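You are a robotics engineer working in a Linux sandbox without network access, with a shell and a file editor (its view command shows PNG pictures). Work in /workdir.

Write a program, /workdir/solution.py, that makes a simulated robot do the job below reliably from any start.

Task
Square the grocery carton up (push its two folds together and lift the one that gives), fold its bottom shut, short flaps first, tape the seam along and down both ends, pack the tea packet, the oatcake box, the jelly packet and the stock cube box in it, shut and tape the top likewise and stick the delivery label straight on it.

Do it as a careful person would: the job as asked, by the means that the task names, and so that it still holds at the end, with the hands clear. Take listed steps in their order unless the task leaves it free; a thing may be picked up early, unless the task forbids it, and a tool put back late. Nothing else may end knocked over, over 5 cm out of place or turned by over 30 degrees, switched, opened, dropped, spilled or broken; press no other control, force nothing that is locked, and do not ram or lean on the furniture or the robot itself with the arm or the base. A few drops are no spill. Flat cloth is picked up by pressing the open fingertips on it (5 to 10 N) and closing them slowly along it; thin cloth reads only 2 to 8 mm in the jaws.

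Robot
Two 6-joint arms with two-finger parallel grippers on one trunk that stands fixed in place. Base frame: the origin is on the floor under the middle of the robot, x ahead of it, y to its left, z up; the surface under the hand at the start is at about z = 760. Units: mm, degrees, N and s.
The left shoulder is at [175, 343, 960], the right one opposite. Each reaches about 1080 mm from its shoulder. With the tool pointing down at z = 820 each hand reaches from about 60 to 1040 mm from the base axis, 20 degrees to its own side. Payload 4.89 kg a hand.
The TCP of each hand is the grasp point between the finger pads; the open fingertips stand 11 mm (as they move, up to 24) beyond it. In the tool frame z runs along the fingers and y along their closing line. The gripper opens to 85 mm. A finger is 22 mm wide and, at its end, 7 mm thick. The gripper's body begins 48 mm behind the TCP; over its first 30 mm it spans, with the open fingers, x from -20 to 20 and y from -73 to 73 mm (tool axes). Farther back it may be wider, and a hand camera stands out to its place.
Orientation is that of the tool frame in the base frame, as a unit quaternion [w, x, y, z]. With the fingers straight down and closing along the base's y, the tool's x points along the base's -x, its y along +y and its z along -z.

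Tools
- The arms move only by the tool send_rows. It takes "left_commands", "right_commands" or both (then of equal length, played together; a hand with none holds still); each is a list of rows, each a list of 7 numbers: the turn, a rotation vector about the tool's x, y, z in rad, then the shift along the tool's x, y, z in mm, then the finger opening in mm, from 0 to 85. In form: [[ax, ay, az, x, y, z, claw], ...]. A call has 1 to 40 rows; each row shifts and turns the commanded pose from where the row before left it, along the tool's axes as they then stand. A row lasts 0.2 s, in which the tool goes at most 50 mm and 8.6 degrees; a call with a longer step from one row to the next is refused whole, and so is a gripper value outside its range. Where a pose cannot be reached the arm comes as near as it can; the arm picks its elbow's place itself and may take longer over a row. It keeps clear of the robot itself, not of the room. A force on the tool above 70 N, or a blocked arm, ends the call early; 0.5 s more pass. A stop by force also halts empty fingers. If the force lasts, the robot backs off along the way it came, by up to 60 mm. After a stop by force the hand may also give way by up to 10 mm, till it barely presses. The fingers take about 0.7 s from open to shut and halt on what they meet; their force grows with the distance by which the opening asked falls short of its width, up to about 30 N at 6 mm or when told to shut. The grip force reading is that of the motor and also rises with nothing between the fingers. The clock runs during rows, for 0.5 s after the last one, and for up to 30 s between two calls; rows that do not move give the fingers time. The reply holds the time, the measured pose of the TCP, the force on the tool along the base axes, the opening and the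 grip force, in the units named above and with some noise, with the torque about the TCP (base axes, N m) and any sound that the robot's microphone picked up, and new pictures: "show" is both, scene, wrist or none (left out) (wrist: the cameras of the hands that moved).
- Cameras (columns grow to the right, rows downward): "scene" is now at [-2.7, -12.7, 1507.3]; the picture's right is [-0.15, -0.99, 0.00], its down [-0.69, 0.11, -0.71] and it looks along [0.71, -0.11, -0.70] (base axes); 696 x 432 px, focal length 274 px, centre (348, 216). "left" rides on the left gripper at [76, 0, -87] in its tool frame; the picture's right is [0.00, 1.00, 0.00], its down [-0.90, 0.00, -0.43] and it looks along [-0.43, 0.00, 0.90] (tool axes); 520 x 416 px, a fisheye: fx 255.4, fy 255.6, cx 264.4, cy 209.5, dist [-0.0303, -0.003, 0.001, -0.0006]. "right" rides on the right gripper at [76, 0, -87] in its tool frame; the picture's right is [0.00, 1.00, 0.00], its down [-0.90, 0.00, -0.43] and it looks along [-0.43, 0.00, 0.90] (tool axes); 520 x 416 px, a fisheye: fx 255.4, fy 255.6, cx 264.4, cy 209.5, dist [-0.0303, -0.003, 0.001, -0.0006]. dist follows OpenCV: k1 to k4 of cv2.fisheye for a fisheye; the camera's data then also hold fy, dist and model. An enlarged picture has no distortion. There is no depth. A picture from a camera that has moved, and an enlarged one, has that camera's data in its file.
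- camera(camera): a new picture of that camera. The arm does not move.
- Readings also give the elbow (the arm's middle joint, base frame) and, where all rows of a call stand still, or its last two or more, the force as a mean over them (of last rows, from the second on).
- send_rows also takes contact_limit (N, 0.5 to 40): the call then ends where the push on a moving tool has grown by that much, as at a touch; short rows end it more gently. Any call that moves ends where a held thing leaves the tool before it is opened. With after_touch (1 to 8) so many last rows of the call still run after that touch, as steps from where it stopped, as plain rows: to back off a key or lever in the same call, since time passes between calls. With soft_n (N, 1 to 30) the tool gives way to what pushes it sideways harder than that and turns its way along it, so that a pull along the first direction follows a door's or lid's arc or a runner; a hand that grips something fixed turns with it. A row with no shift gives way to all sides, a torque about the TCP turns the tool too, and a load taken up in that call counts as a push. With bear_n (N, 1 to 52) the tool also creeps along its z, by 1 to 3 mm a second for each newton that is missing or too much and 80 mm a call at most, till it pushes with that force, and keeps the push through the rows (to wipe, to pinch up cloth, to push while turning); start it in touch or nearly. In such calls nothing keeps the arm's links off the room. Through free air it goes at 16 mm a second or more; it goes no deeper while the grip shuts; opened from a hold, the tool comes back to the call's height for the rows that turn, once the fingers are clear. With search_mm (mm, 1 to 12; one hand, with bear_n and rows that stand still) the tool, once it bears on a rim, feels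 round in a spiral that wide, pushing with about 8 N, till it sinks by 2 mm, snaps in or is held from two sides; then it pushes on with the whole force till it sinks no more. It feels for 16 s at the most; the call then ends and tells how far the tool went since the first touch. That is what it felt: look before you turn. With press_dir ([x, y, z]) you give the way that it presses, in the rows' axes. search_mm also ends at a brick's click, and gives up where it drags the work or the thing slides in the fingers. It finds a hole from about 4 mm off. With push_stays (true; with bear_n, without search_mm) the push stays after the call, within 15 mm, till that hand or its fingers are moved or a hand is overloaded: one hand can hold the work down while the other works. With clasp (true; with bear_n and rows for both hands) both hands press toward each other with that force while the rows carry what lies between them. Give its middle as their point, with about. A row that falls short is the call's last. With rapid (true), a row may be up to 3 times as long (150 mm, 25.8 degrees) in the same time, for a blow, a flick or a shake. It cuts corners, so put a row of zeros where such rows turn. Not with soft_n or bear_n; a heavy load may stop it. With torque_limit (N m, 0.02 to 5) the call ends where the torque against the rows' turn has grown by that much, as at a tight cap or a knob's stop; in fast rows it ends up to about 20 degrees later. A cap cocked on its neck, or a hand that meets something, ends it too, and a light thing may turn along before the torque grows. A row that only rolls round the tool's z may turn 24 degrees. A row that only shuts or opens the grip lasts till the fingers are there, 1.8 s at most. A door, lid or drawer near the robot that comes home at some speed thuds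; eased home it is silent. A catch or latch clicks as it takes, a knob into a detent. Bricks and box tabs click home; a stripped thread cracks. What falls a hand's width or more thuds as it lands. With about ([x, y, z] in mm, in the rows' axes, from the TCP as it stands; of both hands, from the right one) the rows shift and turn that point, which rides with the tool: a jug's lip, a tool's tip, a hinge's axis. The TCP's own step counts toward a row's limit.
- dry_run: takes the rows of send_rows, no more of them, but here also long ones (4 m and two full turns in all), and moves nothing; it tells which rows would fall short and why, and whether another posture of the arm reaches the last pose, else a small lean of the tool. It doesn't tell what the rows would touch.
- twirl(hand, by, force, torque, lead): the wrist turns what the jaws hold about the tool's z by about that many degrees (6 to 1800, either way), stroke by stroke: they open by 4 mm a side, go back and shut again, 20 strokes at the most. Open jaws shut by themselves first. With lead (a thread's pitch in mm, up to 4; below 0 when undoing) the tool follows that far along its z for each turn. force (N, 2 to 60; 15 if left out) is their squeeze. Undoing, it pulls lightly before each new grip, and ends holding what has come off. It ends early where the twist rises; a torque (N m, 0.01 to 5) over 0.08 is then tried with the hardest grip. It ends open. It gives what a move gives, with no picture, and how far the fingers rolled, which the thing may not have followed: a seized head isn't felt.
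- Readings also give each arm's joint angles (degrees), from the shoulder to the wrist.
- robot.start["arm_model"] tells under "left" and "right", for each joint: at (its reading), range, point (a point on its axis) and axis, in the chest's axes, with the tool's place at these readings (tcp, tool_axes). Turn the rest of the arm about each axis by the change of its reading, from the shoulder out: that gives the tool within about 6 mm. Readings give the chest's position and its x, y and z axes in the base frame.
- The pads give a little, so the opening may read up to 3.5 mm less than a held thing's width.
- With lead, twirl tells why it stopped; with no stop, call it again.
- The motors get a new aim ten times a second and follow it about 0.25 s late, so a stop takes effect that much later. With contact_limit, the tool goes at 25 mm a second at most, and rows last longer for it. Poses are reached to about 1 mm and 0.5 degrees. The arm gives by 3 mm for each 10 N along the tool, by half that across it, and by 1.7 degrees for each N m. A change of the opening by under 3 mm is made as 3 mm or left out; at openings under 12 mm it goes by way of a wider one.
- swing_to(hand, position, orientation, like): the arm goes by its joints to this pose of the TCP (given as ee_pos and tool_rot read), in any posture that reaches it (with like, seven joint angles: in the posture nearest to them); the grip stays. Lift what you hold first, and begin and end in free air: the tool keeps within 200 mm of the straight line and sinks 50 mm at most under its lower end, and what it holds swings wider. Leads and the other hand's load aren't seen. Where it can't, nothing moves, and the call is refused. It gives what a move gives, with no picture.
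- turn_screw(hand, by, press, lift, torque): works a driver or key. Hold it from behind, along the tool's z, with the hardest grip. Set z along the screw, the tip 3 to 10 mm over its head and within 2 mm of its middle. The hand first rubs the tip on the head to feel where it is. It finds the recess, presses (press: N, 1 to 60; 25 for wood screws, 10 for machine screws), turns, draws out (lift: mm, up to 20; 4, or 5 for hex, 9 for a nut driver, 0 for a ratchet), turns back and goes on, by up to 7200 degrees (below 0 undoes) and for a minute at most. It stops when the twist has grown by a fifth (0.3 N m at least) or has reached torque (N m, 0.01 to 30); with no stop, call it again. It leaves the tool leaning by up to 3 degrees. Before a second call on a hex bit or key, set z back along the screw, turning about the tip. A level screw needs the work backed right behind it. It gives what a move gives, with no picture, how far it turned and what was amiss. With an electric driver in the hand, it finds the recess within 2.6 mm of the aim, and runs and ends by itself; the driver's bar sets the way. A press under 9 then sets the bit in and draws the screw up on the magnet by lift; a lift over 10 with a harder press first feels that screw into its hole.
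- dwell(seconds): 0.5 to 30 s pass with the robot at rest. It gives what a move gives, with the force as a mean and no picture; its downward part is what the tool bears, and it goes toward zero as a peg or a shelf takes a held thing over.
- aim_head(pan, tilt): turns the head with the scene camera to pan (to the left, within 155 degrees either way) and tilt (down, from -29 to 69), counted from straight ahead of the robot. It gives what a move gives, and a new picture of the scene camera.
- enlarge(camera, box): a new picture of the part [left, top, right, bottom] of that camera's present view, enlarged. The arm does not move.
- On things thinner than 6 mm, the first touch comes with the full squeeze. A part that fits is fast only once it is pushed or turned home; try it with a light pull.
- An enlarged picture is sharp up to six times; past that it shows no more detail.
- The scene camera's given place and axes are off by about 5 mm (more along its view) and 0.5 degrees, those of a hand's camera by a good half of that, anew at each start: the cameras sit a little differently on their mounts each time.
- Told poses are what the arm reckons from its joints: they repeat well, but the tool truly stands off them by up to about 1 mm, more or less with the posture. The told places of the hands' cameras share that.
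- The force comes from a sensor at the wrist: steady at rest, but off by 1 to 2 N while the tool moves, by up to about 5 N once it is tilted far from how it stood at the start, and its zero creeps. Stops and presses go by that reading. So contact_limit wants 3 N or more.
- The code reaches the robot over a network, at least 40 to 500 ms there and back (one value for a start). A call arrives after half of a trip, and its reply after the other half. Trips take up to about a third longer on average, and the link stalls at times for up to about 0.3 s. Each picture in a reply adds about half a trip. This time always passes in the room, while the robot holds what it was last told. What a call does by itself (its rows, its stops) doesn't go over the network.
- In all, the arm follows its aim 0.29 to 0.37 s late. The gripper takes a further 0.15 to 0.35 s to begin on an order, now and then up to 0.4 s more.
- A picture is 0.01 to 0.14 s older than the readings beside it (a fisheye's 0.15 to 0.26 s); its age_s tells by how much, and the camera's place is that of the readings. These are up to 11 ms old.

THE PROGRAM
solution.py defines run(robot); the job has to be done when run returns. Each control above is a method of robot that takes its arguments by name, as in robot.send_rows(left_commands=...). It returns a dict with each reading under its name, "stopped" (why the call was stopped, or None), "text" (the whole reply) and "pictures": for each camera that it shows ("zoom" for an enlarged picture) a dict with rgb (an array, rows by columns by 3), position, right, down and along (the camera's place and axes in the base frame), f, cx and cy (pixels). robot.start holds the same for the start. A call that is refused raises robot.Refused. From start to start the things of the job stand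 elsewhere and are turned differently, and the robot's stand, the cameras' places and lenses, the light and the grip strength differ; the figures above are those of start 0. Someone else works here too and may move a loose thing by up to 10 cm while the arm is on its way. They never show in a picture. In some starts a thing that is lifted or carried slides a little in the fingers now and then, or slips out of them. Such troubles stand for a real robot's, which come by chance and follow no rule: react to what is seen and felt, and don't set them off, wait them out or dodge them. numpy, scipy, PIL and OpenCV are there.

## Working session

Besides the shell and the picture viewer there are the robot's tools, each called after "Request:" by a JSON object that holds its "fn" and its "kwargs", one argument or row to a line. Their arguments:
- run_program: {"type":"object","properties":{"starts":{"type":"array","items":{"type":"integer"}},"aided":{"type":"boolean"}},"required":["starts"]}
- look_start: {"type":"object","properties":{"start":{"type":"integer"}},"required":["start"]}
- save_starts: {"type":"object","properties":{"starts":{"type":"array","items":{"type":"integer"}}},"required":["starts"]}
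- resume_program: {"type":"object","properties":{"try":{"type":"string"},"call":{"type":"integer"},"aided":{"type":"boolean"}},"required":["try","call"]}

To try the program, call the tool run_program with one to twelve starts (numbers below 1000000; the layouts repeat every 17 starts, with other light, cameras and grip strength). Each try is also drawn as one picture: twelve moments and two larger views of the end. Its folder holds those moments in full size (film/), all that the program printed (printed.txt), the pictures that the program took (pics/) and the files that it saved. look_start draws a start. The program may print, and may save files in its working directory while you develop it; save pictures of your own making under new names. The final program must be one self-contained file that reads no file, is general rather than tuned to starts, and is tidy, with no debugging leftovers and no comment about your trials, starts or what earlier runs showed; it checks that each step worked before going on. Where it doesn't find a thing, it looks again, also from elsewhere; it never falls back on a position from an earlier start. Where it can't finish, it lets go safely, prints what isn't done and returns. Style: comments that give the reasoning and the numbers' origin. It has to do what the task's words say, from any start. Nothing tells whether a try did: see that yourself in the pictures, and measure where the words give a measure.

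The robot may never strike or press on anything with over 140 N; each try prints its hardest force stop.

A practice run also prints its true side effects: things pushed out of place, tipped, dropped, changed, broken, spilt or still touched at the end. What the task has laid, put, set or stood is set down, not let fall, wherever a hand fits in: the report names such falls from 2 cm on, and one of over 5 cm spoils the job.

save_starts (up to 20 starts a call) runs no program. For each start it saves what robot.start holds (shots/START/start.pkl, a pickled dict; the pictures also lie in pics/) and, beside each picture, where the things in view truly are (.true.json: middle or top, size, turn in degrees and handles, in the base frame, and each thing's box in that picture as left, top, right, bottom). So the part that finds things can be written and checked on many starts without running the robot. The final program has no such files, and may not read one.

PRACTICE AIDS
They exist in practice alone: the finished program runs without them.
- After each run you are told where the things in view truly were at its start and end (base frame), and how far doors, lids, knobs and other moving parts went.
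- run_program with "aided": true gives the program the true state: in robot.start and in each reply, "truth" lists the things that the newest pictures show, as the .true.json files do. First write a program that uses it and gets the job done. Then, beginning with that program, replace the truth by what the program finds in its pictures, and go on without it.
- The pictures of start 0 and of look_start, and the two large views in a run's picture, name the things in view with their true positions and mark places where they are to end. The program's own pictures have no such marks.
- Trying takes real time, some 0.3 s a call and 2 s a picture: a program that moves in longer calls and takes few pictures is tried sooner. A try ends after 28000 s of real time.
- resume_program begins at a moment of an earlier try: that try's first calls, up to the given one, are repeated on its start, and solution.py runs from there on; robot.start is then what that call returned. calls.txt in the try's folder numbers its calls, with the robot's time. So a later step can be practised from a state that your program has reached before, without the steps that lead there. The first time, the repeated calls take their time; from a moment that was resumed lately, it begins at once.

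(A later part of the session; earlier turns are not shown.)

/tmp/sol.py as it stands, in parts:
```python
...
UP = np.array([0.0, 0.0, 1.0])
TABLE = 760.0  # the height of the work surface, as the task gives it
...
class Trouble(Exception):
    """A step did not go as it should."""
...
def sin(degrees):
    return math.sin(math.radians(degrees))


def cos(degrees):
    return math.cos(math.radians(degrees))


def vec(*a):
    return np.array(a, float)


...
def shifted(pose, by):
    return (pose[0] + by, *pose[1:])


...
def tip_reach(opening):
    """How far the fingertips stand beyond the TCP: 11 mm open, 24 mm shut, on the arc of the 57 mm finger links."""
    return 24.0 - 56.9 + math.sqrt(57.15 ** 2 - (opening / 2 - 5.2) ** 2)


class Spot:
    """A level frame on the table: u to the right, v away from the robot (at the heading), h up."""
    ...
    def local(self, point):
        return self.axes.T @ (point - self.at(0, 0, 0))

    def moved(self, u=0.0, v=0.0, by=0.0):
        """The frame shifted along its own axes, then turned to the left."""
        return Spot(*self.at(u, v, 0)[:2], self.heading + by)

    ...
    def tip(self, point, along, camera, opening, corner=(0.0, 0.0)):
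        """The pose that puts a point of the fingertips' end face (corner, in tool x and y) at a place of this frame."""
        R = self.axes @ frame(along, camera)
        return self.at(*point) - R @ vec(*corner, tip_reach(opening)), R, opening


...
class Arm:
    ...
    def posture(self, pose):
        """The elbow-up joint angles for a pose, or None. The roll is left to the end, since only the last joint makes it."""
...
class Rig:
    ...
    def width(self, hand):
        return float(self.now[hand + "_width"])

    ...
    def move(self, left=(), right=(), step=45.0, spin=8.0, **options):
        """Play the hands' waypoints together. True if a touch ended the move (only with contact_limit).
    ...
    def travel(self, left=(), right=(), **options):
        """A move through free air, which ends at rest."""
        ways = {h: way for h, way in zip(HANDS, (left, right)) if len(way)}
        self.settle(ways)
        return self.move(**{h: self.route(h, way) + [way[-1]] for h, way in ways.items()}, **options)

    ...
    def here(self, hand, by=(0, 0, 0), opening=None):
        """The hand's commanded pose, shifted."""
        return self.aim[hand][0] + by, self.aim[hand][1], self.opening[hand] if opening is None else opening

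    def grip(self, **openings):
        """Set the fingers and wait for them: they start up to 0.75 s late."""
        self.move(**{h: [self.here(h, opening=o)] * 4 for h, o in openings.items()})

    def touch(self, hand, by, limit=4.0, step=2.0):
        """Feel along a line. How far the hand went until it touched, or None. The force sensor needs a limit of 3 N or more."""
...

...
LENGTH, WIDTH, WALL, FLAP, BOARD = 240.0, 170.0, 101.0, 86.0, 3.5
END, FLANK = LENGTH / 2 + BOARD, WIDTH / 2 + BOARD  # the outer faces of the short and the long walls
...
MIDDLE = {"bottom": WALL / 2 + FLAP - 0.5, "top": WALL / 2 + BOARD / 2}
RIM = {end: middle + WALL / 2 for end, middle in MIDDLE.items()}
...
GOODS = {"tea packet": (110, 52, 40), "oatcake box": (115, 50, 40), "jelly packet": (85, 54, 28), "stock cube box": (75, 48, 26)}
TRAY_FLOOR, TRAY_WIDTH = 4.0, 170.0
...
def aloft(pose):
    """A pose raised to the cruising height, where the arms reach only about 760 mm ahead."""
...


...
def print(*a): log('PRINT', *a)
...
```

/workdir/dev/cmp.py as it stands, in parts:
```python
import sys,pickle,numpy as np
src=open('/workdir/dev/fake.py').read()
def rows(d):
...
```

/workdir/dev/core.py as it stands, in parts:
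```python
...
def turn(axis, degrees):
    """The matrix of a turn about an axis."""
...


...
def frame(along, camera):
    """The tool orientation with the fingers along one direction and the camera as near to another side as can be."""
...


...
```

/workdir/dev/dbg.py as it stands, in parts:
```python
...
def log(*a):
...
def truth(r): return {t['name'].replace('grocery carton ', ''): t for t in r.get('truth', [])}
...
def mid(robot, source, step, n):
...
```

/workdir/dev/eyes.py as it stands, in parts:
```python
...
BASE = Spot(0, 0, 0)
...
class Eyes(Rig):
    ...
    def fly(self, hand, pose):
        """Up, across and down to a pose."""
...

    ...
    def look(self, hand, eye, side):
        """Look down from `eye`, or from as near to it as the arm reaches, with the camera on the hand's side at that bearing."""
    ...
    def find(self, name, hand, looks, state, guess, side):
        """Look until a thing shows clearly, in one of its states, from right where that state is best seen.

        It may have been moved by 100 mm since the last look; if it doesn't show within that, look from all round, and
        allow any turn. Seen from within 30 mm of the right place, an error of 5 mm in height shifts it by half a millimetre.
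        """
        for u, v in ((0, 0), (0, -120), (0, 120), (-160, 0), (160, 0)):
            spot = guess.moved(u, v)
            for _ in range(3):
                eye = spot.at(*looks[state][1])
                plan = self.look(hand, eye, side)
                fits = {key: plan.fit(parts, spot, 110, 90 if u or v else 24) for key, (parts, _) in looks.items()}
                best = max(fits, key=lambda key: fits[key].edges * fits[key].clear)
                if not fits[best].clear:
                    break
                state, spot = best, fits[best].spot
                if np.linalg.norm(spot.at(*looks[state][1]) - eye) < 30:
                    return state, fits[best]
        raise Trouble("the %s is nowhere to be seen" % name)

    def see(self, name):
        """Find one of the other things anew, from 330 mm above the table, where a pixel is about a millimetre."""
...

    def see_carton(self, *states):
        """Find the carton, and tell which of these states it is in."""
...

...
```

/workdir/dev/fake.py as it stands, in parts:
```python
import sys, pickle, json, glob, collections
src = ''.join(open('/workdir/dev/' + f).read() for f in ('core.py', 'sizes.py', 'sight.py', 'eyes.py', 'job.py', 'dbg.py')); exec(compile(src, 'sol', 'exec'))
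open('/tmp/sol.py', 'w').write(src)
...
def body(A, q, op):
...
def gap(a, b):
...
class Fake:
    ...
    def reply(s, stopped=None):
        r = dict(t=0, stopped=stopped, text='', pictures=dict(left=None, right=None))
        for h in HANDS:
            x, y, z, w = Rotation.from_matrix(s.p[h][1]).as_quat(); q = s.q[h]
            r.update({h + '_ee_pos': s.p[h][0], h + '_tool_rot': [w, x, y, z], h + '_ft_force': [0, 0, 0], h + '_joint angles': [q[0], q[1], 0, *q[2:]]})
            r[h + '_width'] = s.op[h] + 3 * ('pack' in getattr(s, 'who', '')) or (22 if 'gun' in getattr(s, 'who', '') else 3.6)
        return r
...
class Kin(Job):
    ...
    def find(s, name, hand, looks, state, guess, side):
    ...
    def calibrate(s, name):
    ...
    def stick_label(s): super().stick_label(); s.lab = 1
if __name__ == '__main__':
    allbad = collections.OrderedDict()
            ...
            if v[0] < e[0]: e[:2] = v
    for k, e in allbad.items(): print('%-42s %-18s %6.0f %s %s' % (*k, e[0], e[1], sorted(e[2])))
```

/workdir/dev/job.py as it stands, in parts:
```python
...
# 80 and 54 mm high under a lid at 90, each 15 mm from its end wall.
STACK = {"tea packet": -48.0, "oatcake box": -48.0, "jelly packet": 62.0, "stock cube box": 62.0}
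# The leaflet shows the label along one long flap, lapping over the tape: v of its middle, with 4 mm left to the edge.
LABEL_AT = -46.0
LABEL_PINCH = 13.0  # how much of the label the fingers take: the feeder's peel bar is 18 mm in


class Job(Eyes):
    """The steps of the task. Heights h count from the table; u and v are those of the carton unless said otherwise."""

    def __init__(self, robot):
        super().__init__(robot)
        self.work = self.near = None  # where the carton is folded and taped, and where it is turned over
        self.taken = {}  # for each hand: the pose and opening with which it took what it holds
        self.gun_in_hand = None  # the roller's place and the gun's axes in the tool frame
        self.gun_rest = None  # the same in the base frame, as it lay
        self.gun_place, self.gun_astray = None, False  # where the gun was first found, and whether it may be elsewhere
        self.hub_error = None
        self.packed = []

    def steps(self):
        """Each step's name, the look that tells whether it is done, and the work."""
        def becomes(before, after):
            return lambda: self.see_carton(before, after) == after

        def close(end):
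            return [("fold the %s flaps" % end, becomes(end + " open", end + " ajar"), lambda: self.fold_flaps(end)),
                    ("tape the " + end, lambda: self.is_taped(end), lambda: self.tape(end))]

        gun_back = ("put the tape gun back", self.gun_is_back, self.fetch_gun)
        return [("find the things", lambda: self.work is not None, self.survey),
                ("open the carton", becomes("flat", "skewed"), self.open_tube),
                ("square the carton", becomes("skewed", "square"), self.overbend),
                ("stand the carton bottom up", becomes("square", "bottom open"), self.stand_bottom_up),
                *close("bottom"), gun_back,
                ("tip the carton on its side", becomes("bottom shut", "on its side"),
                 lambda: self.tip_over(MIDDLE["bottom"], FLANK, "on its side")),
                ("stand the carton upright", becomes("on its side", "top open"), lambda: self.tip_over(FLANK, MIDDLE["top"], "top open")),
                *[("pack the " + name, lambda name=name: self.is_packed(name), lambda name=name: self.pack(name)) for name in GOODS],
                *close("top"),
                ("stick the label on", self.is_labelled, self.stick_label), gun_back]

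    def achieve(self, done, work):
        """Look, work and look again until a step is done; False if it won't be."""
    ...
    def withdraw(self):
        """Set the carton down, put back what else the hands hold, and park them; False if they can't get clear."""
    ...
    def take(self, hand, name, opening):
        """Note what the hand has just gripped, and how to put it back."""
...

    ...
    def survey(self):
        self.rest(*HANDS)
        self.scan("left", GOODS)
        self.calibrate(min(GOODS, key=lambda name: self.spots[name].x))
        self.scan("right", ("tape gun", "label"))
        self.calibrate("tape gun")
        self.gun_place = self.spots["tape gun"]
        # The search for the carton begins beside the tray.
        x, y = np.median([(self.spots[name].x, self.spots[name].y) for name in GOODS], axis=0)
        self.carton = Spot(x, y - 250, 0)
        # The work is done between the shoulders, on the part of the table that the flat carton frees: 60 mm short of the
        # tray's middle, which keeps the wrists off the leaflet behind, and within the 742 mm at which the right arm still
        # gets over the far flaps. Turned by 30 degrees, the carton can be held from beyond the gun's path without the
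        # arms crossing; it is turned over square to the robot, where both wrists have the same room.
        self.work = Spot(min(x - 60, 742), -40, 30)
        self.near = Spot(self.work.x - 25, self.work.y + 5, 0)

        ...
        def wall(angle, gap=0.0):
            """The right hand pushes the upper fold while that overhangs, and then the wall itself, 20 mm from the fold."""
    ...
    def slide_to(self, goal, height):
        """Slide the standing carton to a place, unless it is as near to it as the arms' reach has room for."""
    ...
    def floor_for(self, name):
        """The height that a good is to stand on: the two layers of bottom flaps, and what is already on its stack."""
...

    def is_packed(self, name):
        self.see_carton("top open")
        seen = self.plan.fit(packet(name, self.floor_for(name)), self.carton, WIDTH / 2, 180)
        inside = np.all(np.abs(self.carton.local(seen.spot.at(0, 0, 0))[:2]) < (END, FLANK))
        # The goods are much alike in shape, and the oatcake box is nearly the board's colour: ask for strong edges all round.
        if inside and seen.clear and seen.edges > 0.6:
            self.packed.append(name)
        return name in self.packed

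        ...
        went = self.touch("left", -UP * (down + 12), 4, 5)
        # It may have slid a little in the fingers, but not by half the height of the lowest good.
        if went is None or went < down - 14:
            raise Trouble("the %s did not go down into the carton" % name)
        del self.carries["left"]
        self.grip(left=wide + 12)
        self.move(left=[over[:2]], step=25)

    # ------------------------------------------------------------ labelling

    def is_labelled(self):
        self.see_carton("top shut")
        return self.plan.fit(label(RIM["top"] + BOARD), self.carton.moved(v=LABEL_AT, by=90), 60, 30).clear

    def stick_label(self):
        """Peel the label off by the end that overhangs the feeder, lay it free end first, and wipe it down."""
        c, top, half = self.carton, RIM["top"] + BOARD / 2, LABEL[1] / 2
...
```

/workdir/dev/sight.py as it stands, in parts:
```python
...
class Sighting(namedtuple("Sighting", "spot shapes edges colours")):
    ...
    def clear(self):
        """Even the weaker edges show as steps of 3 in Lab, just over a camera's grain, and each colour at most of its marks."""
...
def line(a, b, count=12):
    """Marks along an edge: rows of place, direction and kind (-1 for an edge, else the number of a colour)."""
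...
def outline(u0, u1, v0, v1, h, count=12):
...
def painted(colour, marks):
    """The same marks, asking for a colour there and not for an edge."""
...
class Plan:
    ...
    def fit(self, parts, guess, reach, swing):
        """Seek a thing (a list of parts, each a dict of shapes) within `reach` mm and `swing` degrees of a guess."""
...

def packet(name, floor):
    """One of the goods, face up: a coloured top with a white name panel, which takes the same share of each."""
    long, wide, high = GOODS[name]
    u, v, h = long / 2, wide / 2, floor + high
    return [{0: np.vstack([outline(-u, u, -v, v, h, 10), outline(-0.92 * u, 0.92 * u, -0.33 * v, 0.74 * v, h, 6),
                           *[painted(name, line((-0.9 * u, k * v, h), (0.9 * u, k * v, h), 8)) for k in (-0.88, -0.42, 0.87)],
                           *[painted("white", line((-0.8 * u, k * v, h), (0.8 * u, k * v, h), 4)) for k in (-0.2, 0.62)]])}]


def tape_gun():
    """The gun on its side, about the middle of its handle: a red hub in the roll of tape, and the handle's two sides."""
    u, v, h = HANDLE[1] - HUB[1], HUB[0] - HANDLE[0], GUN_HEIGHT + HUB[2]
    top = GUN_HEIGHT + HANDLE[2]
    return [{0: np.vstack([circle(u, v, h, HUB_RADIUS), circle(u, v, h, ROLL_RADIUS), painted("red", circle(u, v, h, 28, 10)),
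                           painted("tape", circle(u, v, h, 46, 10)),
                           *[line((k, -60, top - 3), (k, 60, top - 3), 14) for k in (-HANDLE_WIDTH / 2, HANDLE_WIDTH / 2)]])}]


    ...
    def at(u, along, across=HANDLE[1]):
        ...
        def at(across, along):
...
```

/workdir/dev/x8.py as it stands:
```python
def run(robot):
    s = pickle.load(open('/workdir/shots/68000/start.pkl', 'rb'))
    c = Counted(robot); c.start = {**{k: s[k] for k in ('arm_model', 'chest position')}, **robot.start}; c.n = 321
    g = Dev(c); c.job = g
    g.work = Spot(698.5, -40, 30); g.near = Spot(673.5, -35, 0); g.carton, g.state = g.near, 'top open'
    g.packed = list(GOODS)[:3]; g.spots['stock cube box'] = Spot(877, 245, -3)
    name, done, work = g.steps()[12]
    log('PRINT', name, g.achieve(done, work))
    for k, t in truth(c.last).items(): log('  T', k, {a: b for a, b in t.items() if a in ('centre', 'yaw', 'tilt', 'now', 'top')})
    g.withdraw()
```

View /tmp/m.png

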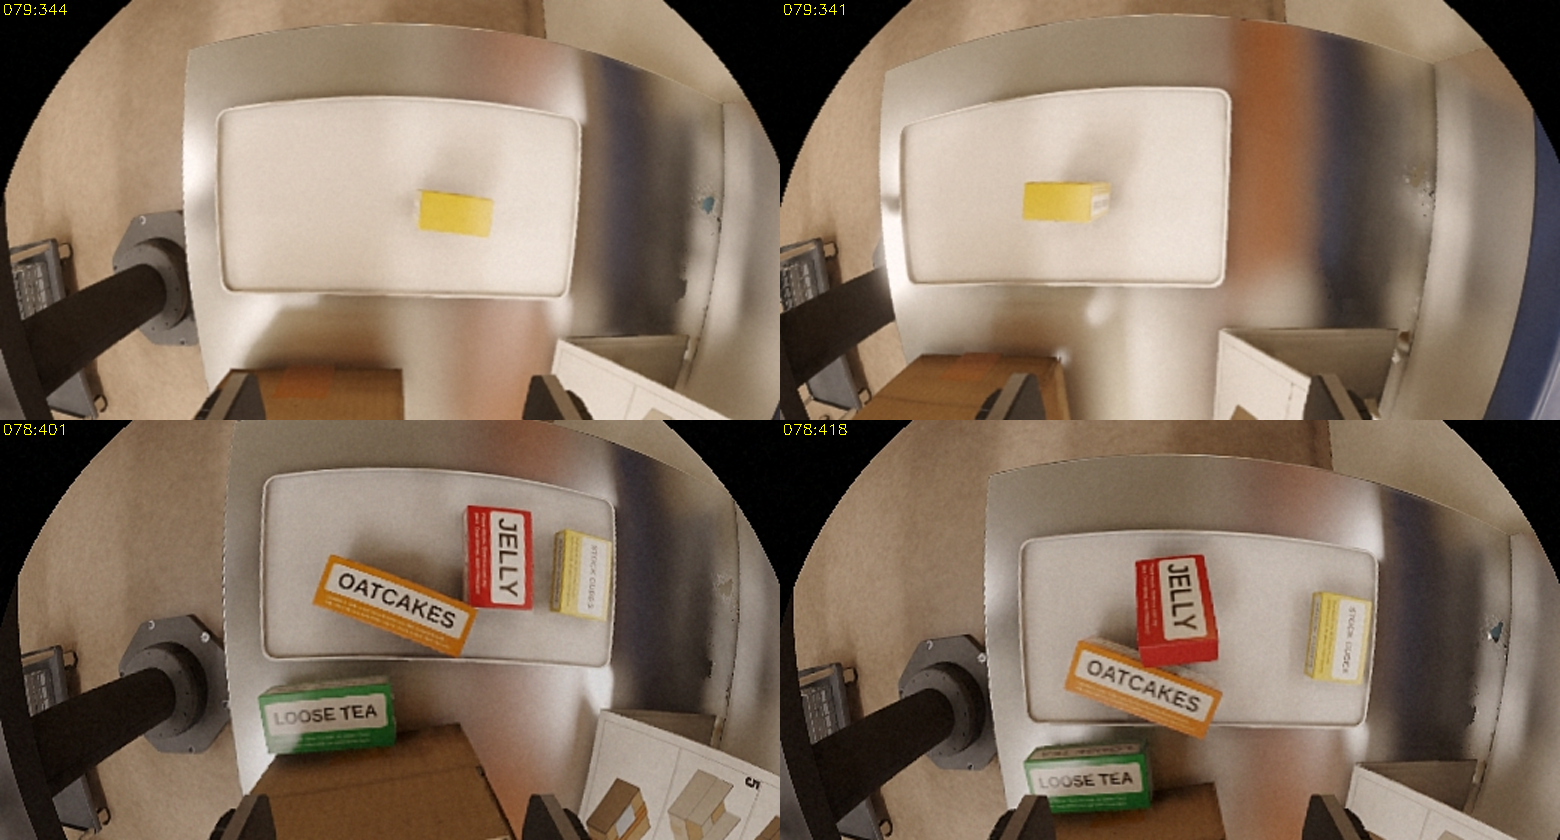

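```bash
cd /workdir/dev; python3 - <<'EOF'
s=open('sight.py').read()
old=s[s.index("def packet(name, floor):"):s.index("def tape_gun():")]
new='''def packet(name, floor, sizes=None):
    """One of the goods, flat or with these sizes as it stands. A long face is coloured, with a white name panel that takes
    the same share of each, towards one side or the other. An end is plain."""
    long, wide, high = sizes or GOODS[name]
    u, h = long / 2, floor + high

    def face(v):
        return np.vstack([outline(-u, u, -v, v, h, 10), outline(-0.92 * u, 0.92 * u, -0.33 * v, 0.74 * v, h, 6),
                          *[painted(name, line((-0.9 * u, k * v, h), (0.9 * u, k * v, h), 8)) for k in (-0.88, -0.42, 0.87)],
                          *[painted("white", line((-0.8 * u, k * v, h), (0.8 * u, k * v, h), 4)) for k in (-0.2, 0.62)]])

    def end(v):
        return np.vstack([outline(-u, u, -v, v, h, 10), painted(name, outline(4 - u, u - 4, 4 - v, v - 4, h, 6))])

    return [{0: end(wide / 2)} if high > long else {side: face(side * wide / 2) for side in (-1, 1)}]


'''
open('sight.py','w').write(s.replace(old,new))

s=open('eyes.py').read()
s=s.replace("for u, v in ((0, 0), (0, -120), (0, 120), (-160, 0), (160, 0)):","for u, v in ((0, 0), (0, -105), (0, 105), (-160, 0), (160, 0)):")
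open('eyes.py','w').write(s)

s=open('job.py').read()
s=s.replace('''"jelly packet": 62.0, "stock cube box": 62.0}
''','''"jelly packet": 62.0, "stock cube box": 62.0}
# A good is taken this far off its middle, with the camera on that side: in the carton, the side away from the end wall.
GOOD_OFFSET = 12.0
# The side on which the left hand's camera has room over the tray: away from the carton, and with the last joint off its end.
ROOMY = vec(-0.3, 1, 0)
''')
s=s.replace('''

class Job(Eyes):''','''

def bite(high):
    """How far the open fingertips go down a good's sides: as far as they stay above the tray's rim and the knuckles above the next good."""
    return min(24.0, high - 12.0)


class Job(Eyes):''')
s=s.replace('''        self.packed = []

''','''        self.packed = []
        self.spare, self.good_astray = None, False  # the tray's near end, and whether the good in turn may have fallen

''')
s=s.replace('''        self.calibrate(min(GOODS, key=lambda name: self.spots[name].x))
''','''        nearest = min(GOODS, key=lambda name: self.spots[name].x)
        self.calibrate(nearest)
        self.spare = Spot(self.spots[nearest].x, self.spots[nearest].y, 0)
''')
old=s[s.index("    def is_packed(self, name):"):s.index("    # ------------------------------------------------------------ labelling")]
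new='''    def is_inside(self, spot):
        return bool(np.all(np.abs(self.carton.local(spot.at(0, 0, 0))[:2]) < (END, FLANK)))

    def in_carton(self, name, sizes, floor):
        """The good as the last look at the carton shows it in there, with these sizes and at this height, or None."""
        seen = self.plan.fit(packet(name, floor, sizes), self.carton, WIDTH / 2, 90)
        # The goods are much alike in shape, and the oatcake box is nearly the board's colour: ask for strong edges all round.
        return seen if self.is_inside(seen.spot) and seen.clear and seen.edges > 0.6 else None

    def is_packed(self, name):
        """Whether the good shows on its stack, and was set down there and not dropped."""
        self.see_carton("top open")
        if not self.good_astray and self.in_carton(name, GOODS[name], self.floor_for(name)):
            self.packed.append(name)
        return name in self.packed

    def pick(self, name, good, sizes, floor):
        """Grip a good from above, across the narrower of its two level sizes, and lift it a little."""
        _, wide, high = sizes
        room, start = ROOMY, floor + high + 25
        if self.is_inside(good):
            room, start = self.carton.at(0, 0, 0) - good.at(0, 0, 0), RIM["top"] + FLAP + 10
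        way = math.copysign(1, good.U @ room)
        # The goods lie about 25 mm apart, so the fingers open by only 9 mm a side.
        self.fly("left", good.tip((GOOD_OFFSET * way, 0, start), -UP, (way, 0, 0), wide + 18))
        if self.touch("left", -UP * (start - floor - high + bite(high)), 8, 5) is not None:
            raise Trouble("the hand met something on its way down to the " + name)
        # 4 mm under its width holds a light box, and stays short of the full squeeze, which might spoil it.
        self.grip(left=wide - 4)
        if not wide - 2.8 < self.width("left") < wide + 4:
            raise Trouble("the %s is not between the fingers" % name)
        self.take("left", name, wide + 18)
        self.good_astray = True
        # At the tray's far end the arm is nearly stretched, so there the hand comes nearer as it rises.
        nearer = BASE.V * np.clip(good.x - self.work.x - 100, 0, 10)
        self.move(left=[self.here("left", UP * 15), self.here("left", UP * 45 - nearer)], step=10)

    def see_fallen_good(self, name):
        """Where a good has come to rest, its sizes as it lies or stands there, and the height of what is under it."""
        long, wide, high = GOODS[name]
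        lies = [(long, wide, high), (long, high, wide), (wide, high, long)]
        floors = {2 * BOARD, *map(self.floor_for, GOODS)}
        inside = [(seen, sizes, floor) for sizes in lies for floor in floors if (seen := self.in_carton(name, sizes, floor))]
        if inside:
            seen, sizes, floor = max(inside, key=lambda found: found[0].edges)
            return seen.spot, sizes, floor
        # The search begins under the middle of the way that it was carried.
        looks = {sizes: (packet(name, TRAY_FLOOR, sizes), (0, 0, 330)) for sizes in lies}
        sizes, seen = self.find(name, "left", looks, lies[0], Spot(self.work.x, self.spare.y - 50, 0), 90)
        return seen.spot, sizes, TRAY_FLOOR

    def fetch_good(self, name):
        """Get a good that has slipped out of the fingers to lie flat and well clear of the carton again."""
        good, sizes, floor = self.see_fallen_good(name)
        # The knuckles need 80 mm beside the carton; a slide of under 12 mm would be left out.
        lack = self.carton.local(good.at(0, 0, 0))[0] + END + 80 + 12
        if sizes == GOODS[name] and lack <= 12:
            self.spots[name] = good
            return
        if lack > 12 and not self.is_inside(good):
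            # Held near its rim, so that the left hand stays above the good.
            self.slide_to(self.carton.moved(u=lack), RIM["top"] - 22)
        self.pick(name, good, sizes, floor)

        # One that stands is tipped by 50 degrees on its lower edge: it balances up to 39. It comes to lie as at first,
        # with the hand leaning over the tray's near rim, or its left one if the good stood on end.
        long, wide, high = sizes
        tilt, edge = (0, -wide / 2) if sizes == GOODS[name] else (50, high / 2 - 5)
        spot = self.spare.moved(by=-90 if high > long else 0)
        way, up, across = math.copysign(1, spot.U @ ROOMY), vec(0, -sin(tilt), cos(tilt)), vec(0, cos(tilt), sin(tilt))
        tips = vec(GOOD_OFFSET * way, edge, TRAY_FLOOR + 22) + across * wide / 2 + up * (high - bite(high))
        self.fly("left", (*spot.tip(tips, -up, (way, 0, 0), wide + 18)[:2], wide - 4))
        self.touch("left", -UP * 30, 5)
        del self.carries["left"]
        self.grip(left=wide + 12)
        self.move(left=[self.here("left", spot.axes @ up * 50), self.here("left", spot.axes @ up * 50 + UP * 80)], step=8)
        self.spots[name] = self.spare

    def pack(self, name):
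        if self.good_astray:
            self.fetch_good(name)
        # Off its place, the carton's right stack may be beyond the left arm's reach.
        self.slide_to(self.near, MIDDLE["top"])
        c, (long, wide, high), u = self.carton, GOODS[name], STACK[name]
        good, inward = self.see(name), -np.sign(u)
        self.pick(name, good, GOODS[name], TRAY_FLOOR)

        # Across so high that it clears the flaps even if it swings down in the fingers, and down by feel till it stands.
        hang = math.hypot(long / 2 + GOOD_OFFSET, high)
        over = c.tip((u + GOOD_OFFSET * inward, 0, RIM["top"] + FLAP + 5 + hang), -UP, (inward, 0, 0), wide - 4)
        risen = vec(min(good.x, self.work.x), good.y, over[0][2]), self.aim["left"][1]
        self.travel(left=[risen, over], step=30)
        down = over[0][2] - tip_reach(wide) - (TABLE + self.floor_for(name) + high - bite(high))
        went = self.touch("left", -UP * (down + 12), 4, 5)
        # It may have slid a little in the fingers, but not by half the height of the lowest good.
        if went is None or went < down - 14:
            raise Trouble("the %s did not go down into the carton" % name)
        del self.carries["left"]
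        self.good_astray = False
        self.grip(left=wide + 12)
        self.move(left=[over[:2]], step=25)

'''
open('job.py','w').write(s.replace(old,new))
EOF
cat > t22.py <<'EOF'
import sys; sys.argv=['x']; exec(open('/workdir/dev/fake.py').read().split("if __name__")[0])
class K2(Kin):
    def see_fallen_good(s, name):
        s.see_carton('top open')
        if not s.is_inside(s.case[0]): s.look('left', s.case[0].at(0,0,330), 90)
        return s.case
allbad=collections.OrderedDict()
for n in (0,1,7,9):
    r=Fake(n); g=K2(r); r.job=g; r.step='find'; g.survey(); g.carton,g.state=g.near,'top open'
    _reply=r.reply
    for name in ('tea packet','stock cube box'):
        L,W,H=GOODS[name]
        for sizes in ((L,W,H),(L,H,W),(W,H,L)):
            for spot in (g.spare.moved(v=60,by=80),g.spare.moved(v=60,by=-80),g.spare.moved(v=150,by=20),g.near.moved(u=-END-30,by=60),g.near.moved(u=STACK[name])):
                g.case=(spot,sizes,7 if g.is_inside(spot) else 4); r.step='pack'; g.carton=g.near; r.bad.clear()
                def reply(stopped=None):
                    d=_reply(stopped); d['left_width']=r.op['left']+3; return d
                r.reply=reply
                try: g.fetch_good(name); g.see(name)
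                except Trouble as e: print(n,name,sizes,spot,e, r.who); g.carries={}
                for k,v in r.bad.items():
                    if 'goods' in k[2]: continue
                    e=allbad.setdefault((k[1],k[2]),[v[0],v[1],set()]); e[2].add((n,sizes))
                    if v[0]<e[0]: e[:2]=v
for k,e in allbad.items(): print('%-42s %-18s %6.0f %s %s'%(*k,e[0],e[1],sorted(e[2])[:4]))
EOF
python3 t22.py 2>&1 | cut -c1-220 | head -50; python3 fake.py 0 1 7 9 2>&1 | grep -i "pack\|pick\|calls\|GAVE"
```

```text
pick:1542<fetch_good:1580                  left elbow             21  [(7, (48, 26, 75)), (7, (75, 26, 48)), (7, (75, 48, 26)), (9, (48, 26, 75))]
fetch_good:1589<<module>:19                left elbow             21  [(7, (48, 26, 75)), (7, (75, 26, 48)), (7, (75, 48, 26)), (9, (48, 26, 75))]
fetch_good:1589<<module>:19                left jump             -26 25.8,40.1,46.3,92.6,90.7,-64.4 [(7, (75, 26, 48)), (9, (75, 26, 48))]
Trouble: the tea packet is not between the fingers
Trouble: the tea packet is not between the fingers
Trouble: the tea packet is not between the fingers
Trouble: the tea packet is not between the fingers
0 GAVE UP pack the tea packet see_carton:810<is_packed:122
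0 calls 241 rows 3164 work (698.5, -40.0, 30.0 deg)
Trouble: the tea packet is not between the fingers
Trouble: the tea packet is not between the fingers
Trouble: the tea packet is not between the fingers
Trouble: the tea packet is not between the fingers
1 GAVE UP pack the tea packet see_carton:810<is_packed:122
1 calls 234 rows 3040 work (702.5, -40.0, 30.0 deg)
Trouble: the tea packet is not between the fingers
Trouble: the tea packet is not between the fingers
Trouble: the tea packet is not between the fingers
Trouble: the tea packet is not between the fingers
7 GAVE UP pack the tea packet see_carton:810<is_packed:122
7 calls 234 rows 3072 work (742.0, -40.0, 30.0 deg)
Trouble: the tea packet is not between the fingers
Trouble: the tea packet is not between the fingers
Trouble: the tea packet is not between the fingers
Trouble: the tea packet is not between the fingers
9 GAVE UP pack the tea packet see_carton:810<is_packed:122
9 calls 234 rows 3077 work (742.0, -40.0, 30.0 deg)
```

```bash
cd /workdir/dev; sed -i "s/3 \* ('pack' in getattr(s, 'who', ''))/3 * bool(re.search('pack|pick', getattr(s, 'who', '')))/" fake.py; python3 fake.py 0 1 7 9 2>&1 | grep -i "pack\|pick\|calls\|GAVE"; cat > /tmp/t.py <<'EOF'
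import sys; sys.argv=['x']; exec(open('/workdir/dev/fake.py').read().split("if __name__")[0])
for n in (0,1,7,9):
    r=Fake(n); g=Kin(r); r.job=g; r.step='find'; g.survey()
    for sizes in ((75,26,48),(110,40,52),(48,26,75),(50,40,115)):
        long,wide,high=sizes; tilt,edge=50,high/2-5
        spot=g.spare.moved(by=-90 if high>long else 0)
        way, up, across = math.copysign(1, spot.U @ ROOMY), vec(0, -sin(tilt), cos(tilt)), vec(0, cos(tilt), sin(tilt))
        tips = vec(GOOD_OFFSET * way, edge, TRAY_FLOOR) + across * wide / 2 + up * (high - bite(high))
        pose=spot.tip(tips,-up,(way,0,0),wide+18); out=[]
        for P in (pose,aloft(pose),shifted(pose,spot.axes@up*50)):
            q=g.arm['left'].posture(P); b,p,R=body(g.arm['left'],q,wide+12)
            d=gap([x for x in b if x[2] in ('w1','w2','w3','cam','block')],[x for x in b if x[2] in('upper','shoulder')])
            low=min((x[0][2]-x[1]-TABLE,x[2]) for x in b if x[2]!='finger')
            out.append('%s gap %.0f %s low %.0f %s'%(np.round(q).astype(int),*d,*low))
        print(n,sizes,' | '.join(out))
EOF
python3 /tmp/t.py
```

```text
0 calls 397 rows 5017 work (698.5, -40.0, 30.0 deg)
1 calls 390 rows 4902 work (702.5, -40.0, 30.0 deg)
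7 calls 390 rows 4927 work (742.0, -40.0, 30.0 deg)
9 calls 390 rows 4931 work (742.0, -40.0, 30.0 deg)
see_carton:810<is_packed:122               left elbow             21  [7, 9]
pick:1542<pack:1603                        left elbow             13  [7, 9]
touch:295<pick:1543                        left elbow             14  [7, 9]
grip:290<pick:1546                         left elbow             18  [7, 9]
pick:1553<pack:1603                        left elbow             16  [7, 9]
0 (75, 26, 48) [  4  43 131 223  93 -87] gap 191 w3-upper low 20 knuckle | [  4   2 123 175  93 -87] gap 228 w2-upper low 138 shoulder | [  4  36 137 223  93 -87] gap 171 w3-upper low 52 knuckle
0 (110, 40, 52) [  4  42 130 222  93 -87] gap 195 w3-upper low 22 knuckle | [  4   2 123 175  93 -87] gap 231 w2-upper low 138 shoulder | [  4  35 137 221  93 -87] gap 177 w3-upper low 54 knuckle
0 (48, 26, 75) [-16  32 112 125  43 -25] gap 260 w2-upper low 37 knuckle | [-16  11  95  88  43 -25] gap 286 w2-upper low 138 shoulder | [-20  28 110 115  44 -30] gap 264 w2-upper low 69 knuckle
0 (50, 40, 115) [-17  28 111 120  43 -25] gap 262 w2-upper low 63 knuckle | [-17  11  95  87  43 -25] gap 286 w2-upper low 138 shoulder | [-21  25 108 111  44 -30] gap 267 w2-upper low 95 knuckle
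1 (75, 26, 48) [ -7  42 134 226  85 -95] gap 178 w3-upper low 20 knuckle | [ -7  -1 126 175  85 -95] gap 217 w2-upper low 138 shoulder | [ -8  36 141 226  84 -95] gap 155 w3-upper low 52 knuckle
1 (110, 40, 52) [ -7  41 133 224  85 -94] gap 182 w3-upper low 22 knuckle | [ -7   0 125 175  85 -94] gap 220 w2-upper low 138 shoulder | [ -8  34 140 224  84 -95] gap 161 w2-upper low 54 knuckle
1 (48, 26, 75) [-23  32 108 115  45 -34] gap 267 w2-upper low 37 knuckle | [-23  13  91  79  45 -34] gap 287 w2-upper low 138 shoulder | [-27  29 106 106  47 -38] gap 273 w2-upper low 69 knuckle
1 (50, 40, 115) [-24  29 107 111  45 -34] gap 269 w2-upper low 63 knuckle | [-24  13  91  78  45 -34] gap 287 w2-upper low 138 shoulder | [-27  26 104 102  47 -39] gap 275 w2-upper low 95 knuckle
7 (75, 26, 48) [  3  45 121 215  92 -88] gap 227 w3-upper low 20 knuckle | [  3  10 114 174  92 -88] gap 260 w2-upper low 138 shoulder | [  3  38 127 216  93 -88] gap 213 w3-upper low 52 knuckle
7 (110, 40, 52) [  3  44 120 214  92 -88] gap 231 w3-upper low 22 knuckle | [  3  11 113 174  92 -88] gap 262 w2-upper low 138 shoulder | [  3  37 127 214  93 -88] gap 217 w3-upper low 54 knuckle
7 (48, 26, 75) [-15  38 100 121  42 -22] gap 283 w2-upper low 37 knuckle | [-15  20  84  87  42 -22] gap 287 w2-upper low 138 shoulder | [-18  35  98 112  43 -27] gap 284 w2-upper low 69 knuckle
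7 (50, 40, 115) [-15  35  99 117  42 -23] gap 283 w2-upper low 63 knuckle | [-15  20  84  86  42 -23] gap 287 w2-upper low 138 shoulder | [-19  32  97 108  43 -28] gap 285 w2-upper low 95 knuckle
9 (75, 26, 48) [  3  45 119 214  93 -88] gap 233 w3-upper low 20 knuckle | [  3  11 112 174  93 -88] gap 266 w2-upper low 138 shoulder | [  4  39 125 214  93 -88] gap 220 w3-upper low 52 knuckle
9 (110, 40, 52) [  3  45 118 213  93 -88] gap 236 w3-upper low 22 knuckle | [  3  12 111 174  93 -88] gap 268 w2-upper low 138 shoulder | [  4  38 125 213  93 -88] gap 224 w3-upper low 54 knuckle
9 (48, 26, 75) [-14  39  97 120  42 -22] gap 285 w2-upper low 37 knuckle | [-14  22  82  87  42 -22] gap 287 w2-upper low 138 shoulder | [-18  36  96 112  43 -26] gap 286 w2-upper low 69 knuckle
9 (50, 40, 115) [-15  36  97 116  42 -22] gap 285 w2-upper low 63 knuckle | [-15  22  82  87  42 -22] gap 287 w2-upper low 138 shoulder | [-18  34  95 108  43 -27] gap 286 w2-upper low 95 knuckle
```

```bash
cd /workdir/dev
sed -i "s/g.packed = list(GOODS)\[:3\]; /g.packed = list(GOODS)[:3]; g.spare = Spot(640, 247, 0); /" x8.py; ./mk.sh core.py sizes.py sight.py eyes.py job.py dbg.py x8.py; cat x8.py
```

```text
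def run(robot):
    s = pickle.load(open('/workdir/shots/68000/start.pkl', 'rb'))
    c = Counted(robot); c.start = {**{k: s[k] for k in ('arm_model', 'chest position')}, **robot.start}; c.n = 321
    g = Dev(c); c.job = g
    g.work = Spot(698.5, -40, 30); g.near = Spot(673.5, -35, 0); g.carton, g.state = g.near, 'top open'
    g.packed = list(GOODS)[:3]; g.spare = Spot(640, 247, 0); g.spots['stock cube box'] = Spot(877, 245, -3)
    name, done, work = g.steps()[12]
    log('PRINT', name, g.achieve(done, work))
    for k, t in truth(c.last).items(): log('  T', k, {a: b for a, b in t.items() if a in ('centre', 'yaw', 'tilt', 'now', 'top')})
    g.withdraw()
```

Request:
{"fn": "resume_program", "kwargs": {
  "try": "075_start68000",
  "call": 321,
  "aided": true
}}

```text
start 68000: the program ran to its end; ended at 966 s after 21 calls; force stops 0; side effects: none; picture: runs/080_start68000/film.png
truly, at the start (base frame, mm): grocery carton middle [750.0, 15.0, 762.0], turned -96.0 degrees; tea packet middle [640.0, 247.0, 784.0], turned -88.0 degrees; grocery carton inside top [706.0, 19.0, 848.0], turned -96.0 degrees; oatcake box middle [719.0, 247.0, 784.0], turned -92.0 degrees; jelly packet middle [798.0, 246.0, 778.0], turned -89.0 degrees; stock cube box middle [877.0, 245.0, 777.0], turned -93.0 degrees; delivery label middle [674.0, -557.0, 835.0], turned -94.0 degrees; grocery tray middle [758.0, 246.0, 766.0], turned -90.0 degrees; grocery carton left bottom flap middle [664.0, 59.0, 769.0], turned to 0.0 degrees (shut 90.0, open 0.0); grocery carton front bottom flap middle [657.0, 24.0, 762.0], turned to 0.0 degrees (shut 90.0, open 0.0); grocery carton left wall middle [754.0, 50.0, 769.0], turned to 2.0 degrees (shut 90.0, open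 0.0); grocery carton back bottom flap middle [640.0, -145.0, 772.0], turned to 0.0 degrees (shut 90.0, open 0.0); grocery carton back wall middle [734.0, -154.0, 772.0], turned to 178.0 degrees (shut 90.0, open 0.0); grocery carton left top flap middle [843.0, 41.0, 769.0], turned to 0.0 degrees (shut 90.0, open 0.0); grocery carton front top flap middle [844.0, 6.0, 762.0], turned to 0.0 degrees (shut 90.0, open 0.0)
truly, at the end (base frame, mm): grocery carton middle [764.0, -32.0, 812.0], turned -90.0 degrees; tea packet middle [679.0, 18.0, 787.0], turned 90.0 degrees; oatcake box middle [678.0, 17.0, 827.0], turned 90.0 degrees; jelly packet middle [679.0, -94.0, 781.0], turned -90.0 degrees; stock cube box middle [681.0, -97.0, 808.0], turned -90.0 degrees; delivery label middle [674.0, -557.0, 835.0], turned -94.0 degrees; grocery carton right top flap middle [677.0, -155.0, 902.0], turned to -0.0 degrees (shut 90.0, open 0.0); label feeder middle [700.0, -559.0, 797.0], turned -94.0 degrees; red tape gun middle [758.0, -398.0, 789.0], turned -1.0 degrees; grocery carton left top flap middle [677.0, 88.0, 902.0], turned to 0.0 degrees (shut 90.0, open 0.0); grocery carton right wall middle [677.0, -155.0, 812.0], turned to 88.5 degrees (shut 90.0, open 0.0); grocery carton back top flap middle [591.0, -35.0, 906.0], turned to 1.0 degrees (shut 90.0, open 0.0); grocery tray middle [760.0, 250.0, 766.0], turned -91.0 degrees; grocery carton left wall middle [677.0, 88.0, 812.0], turned to 88.5 degrees (shut 90.0, open 0.0)
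truly, parts that move: grocery carton left bottom flap turns from 90 (shut) to 0 (open) degrees: 0 at the start, 0 to 89.8 on the way, 89.8 at the end; grocery carton front bottom flap turns from 90 (shut) to 0 (open) degrees: 0 at the start, 0 to 90.1 on the way, 90.1 at the end; grocery carton left wall turns from 90 (shut) to 0 (open) degrees: 2 at the start, 2 to 88.5 on the way, 88.5 at the end; grocery carton back bottom flap turns from 90 (shut) to 0 (open) degrees: 0 at the start, 0 to 90.1 on the way, 90.1 at the end; grocery carton back wall turns from 90 (shut) to 0 (open) degrees: 178 at the start, 91.5 to 178 on the way, 91.5 at the end; grocery carton left top flap turns from 90 (shut) to 0 (open) degrees: 0 at the start, 0 to 0 on the way, 0 at the end; grocery carton front top flap turns from 90 (shut) to 0 (open) degrees: 0 at the start, 0 to 0.2 on the way, 0.2 at the end; grocery carton back top flap turns from 90 (shut) to 0 (open) degrees: 1 at the start, 1 to 1 on the way, 1 at the end
```

```bash
cd /workdir/dev; cat > x9.py <<'EOF'


class Dropped(Exception): pass
class Dropper(Dev):
    drop = None
    def travel(s, left=(), right=(), **options):
        if s.drop and sys._getframe(1).f_code.co_name == 'pack' and s.carries.get('left'):
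            name = s.carries['left']; kind = s.drop; long, wide, high = GOODS[name]
            x, y = s.spare.x + s.shift, s.spare.y; R = frame(-UP, (0, 1, 0)); c = s.carton
            if kind == 'side': way = [(vec(x + 20, y + 12, TABLE + 150), R), (vec(x - 5, y + 12, TABLE + 112), turn((0, 1, 0), -82) @ R)]
            if kind == 'back': way = [(vec(x + 20, y + 12, TABLE + 200), R), (vec(x, y + 12, TABLE + 190), turn((0, 1, 0), -100) @ R)]
            if kind == 'end': way = [(vec(x, y + 12, TABLE + 170), R), (vec(x + 10, y + 30, TABLE + 30 + long / 2 + 12), turn((1, 0, 0), -35) @ R), (vec(x + 10, y + 30, TABLE + 22 + long / 2 + 12), turn((1, 0, 0), -84) @ R)]
            if kind == 'beside': way = [(vec(x, y, TABLE + 290), R), (c.at(-END - 38, 0, 290), turn(UP, 75) @ R)]
            if kind == 'in': way = [*left, shifted(left[-1], -UP * 130)]
            if kind == 'across': way = [*left[:1], shifted(left[-1], -c.U * np.sign(STACK[name]) * 25)]
            super().travel(left=way, step=30); del s.carries['left']
            s.grip(left=wide + 14); log('   DROP', name, kind)
            s.move(left=[s.here('left', -s.aim['left'][1][:, 2] * 45), s.here('left', -s.aim['left'][1][:, 2] * 45 + UP * (60 if kind != 'in' else 100))], step=12) if s.aim['left'][0][2] < TABLE + 250 else 0
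            raise Dropped()
        return super().travel(left, right, **options)
    def see_fallen_good(s, name):
        r = super().see_fallen_good(name); t = truth(s.robot.last).get(name)
        log('   FALLEN', r, 'true', t and (t['centre'], t['yaw'], t['tilt'])); return r
    def see(s, name):
        r = super().see(name); t = truth(s.robot.last).get(name)
        log('   LIE', r, 'true', t and (t['centre'], t['yaw'], t['tilt'])); return r
def trial(g, plan):
    for name, kinds in plan.items():
        g.shift = 0 if name == 'tea packet' else 25
        for kind in [*kinds, None]:
            g.drop = kind
            try: ok = g.achieve(lambda: g.is_packed(name), lambda: g.pack(name))
            except Dropped: g.withdraw(); continue
            log('PRINT', name, 'packed' if ok else 'GAVE UP', truth(g.robot.last).get(name, {}).get('centre'))
            if not ok: return
            break
def start(run, n):
    def go(robot, plan):
        g = mid(robot, run, 8, n); g.__class__ = Dropper; g.gun_place, g.gun_astray = g.spots['tape gun'], False
        g.spare = Spot(g.spots['tea packet'].x, g.spots['tea packet'].y, 0)
        trial(g, plan); g.withdraw()
    return go
EOF
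cat > /tmp/r.py <<'EOF'
def run(robot):
    start('049_start17', 268)(robot, {'tea packet': ['end', 'in'], 'oatcake box': ['side', 'end', 'beside', 'in'], 'jelly packet': ['side', 'back', 'end', 'across'], 'stock cube box': ['end', 'side', 'back', 'beside', 'in']})
EOF
./mk.sh core.py sizes.py sight.py eyes.py job.py dbg.py x9.py /tmp/r.py
```

```text
(no output)
```

Request:
{"fn": "resume_program", "kwargs": {
  "try": "049_start17",
  "call": 268,
  "aided": true
}}

```text
start 17: the program ran to its end; ended at 1179 s after 123 calls; force stops 0; side effects: none; picture: runs/081_start17/film.png
truly, at the start (base frame, mm): grocery carton middle [750.0, 15.0, 762.0], turned -96.0 degrees; tea packet middle [640.0, 247.0, 784.0], turned -88.0 degrees; grocery carton inside top [706.0, 19.0, 848.0], turned -96.0 degrees; oatcake box middle [719.0, 247.0, 784.0], turned -92.0 degrees; jelly packet middle [798.0, 246.0, 778.0], turned -89.0 degrees; stock cube box middle [877.0, 245.0, 777.0], turned -93.0 degrees; delivery label middle [674.0, -557.0, 835.0], turned -94.0 degrees; red tape gun middle [758.0, -397.0, 789.0], turned -1.0 degrees; grocery tray middle [758.0, 246.0, 766.0], turned -90.0 degrees; grocery carton back bottom flap middle [640.0, -145.0, 772.0], turned to 0.0 degrees (shut 90.0, open 0.0); grocery carton back wall middle [734.0, -154.0, 772.0], turned to 178.0 degrees (shut 90.0, open 0.0); grocery carton back top flap middle [827.0, -163.0, 772.0], turned to 0.0 degrees (shut 90.0, open 0.0); label feeder middle [700.0, -559.0, 797.0], turned -94.0 degrees; grocery carton left bottom flap middle [664.0, 59.0, 769.0], turned to 0.0 degrees (shut 90.0, open 0.0); grocery carton left wall middle [754.0, 50.0, 769.0], turned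 to 2.0 degrees (shut 90.0, open 0.0); grocery carton front bottom flap middle [657.0, 24.0, 762.0], turned to 0.0 degrees (shut 90.0, open 0.0)
truly, at the end (base frame, mm): grocery carton middle [758.0, -33.0, 812.0], turned -90.0 degrees; tea packet middle [638.0, 243.0, 784.0], turned 88.0 degrees; grocery carton inside top [671.0, -33.0, 768.0], turned -90.0 degrees; oatcake box middle [720.0, 248.0, 784.0], turned -93.0 degrees; jelly packet middle [799.0, 248.0, 778.0], turned -90.0 degrees; stock cube box middle [878.0, 247.0, 777.0], turned -94.0 degrees; delivery label middle [674.0, -557.0, 835.0], turned -94.0 degrees; grocery carton right top flap middle [672.0, -157.0, 902.0], turned to -0.0 degrees (shut 90.0, open 0.0); label feeder middle [700.0, -559.0, 797.0], turned -94.0 degrees; red tape gun middle [758.0, -399.0, 789.0], turned -1.0 degrees; grocery carton left top flap middle [671.0, 87.0, 902.0], turned to 0.0 degrees (shut 90.0, open 0.0); grocery carton right wall middle [671.0, -157.0, 812.0], turned to 88.9 degrees (shut 90.0, open 0.0); grocery carton back top flap middle [585.0, -37.0, 906.0], turned to 1.2 degrees (shut 90.0, open 0.0); grocery tray middle [759.0, 248.0, 766.0], turned -91.0 degrees; grocery carton left wall middle [671.0, 87.0, 812.0], turned to 88.9 degrees (shut 90.0, open 0.0)
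truly, parts that move: grocery carton back bottom flap turns from 90 (shut) to 0 (open) degrees: 0 at the start, 0 to 90.3 on the way, 90.1 at the end; grocery carton back wall turns from 90 (shut) to 0 (open) degrees: 178 at the start, 45 to 178 on the way, 91.1 at the end; grocery carton back top flap turns from 90 (shut) to 0 (open) degrees: 0 at the start, 0 to 2 on the way, 1.2 at the end; grocery carton left bottom flap turns from 90 (shut) to 0 (open) degrees: 0 at the start, -0.3 to 95.7 on the way, 89.8 at the end; grocery carton left wall turns from 90 (shut) to 0 (open) degrees: 2 at the start, 2 to 135 on the way, 88.9 at the end; grocery carton front bottom flap turns from 90 (shut) to 0 (open) degrees: 0 at the start, 0 to 90.3 on the way, 90.1 at the end; grocery carton left top flap turns from 90 (shut) to 0 (open) degrees: 0 at the start, 0 to 0 on the way, 0 at the end; grocery carton front top flap turns from 90 (shut) to 0 (open) degrees: 0 at the start, -0.4 to 1.2 on the way, 0.2 at the end
```

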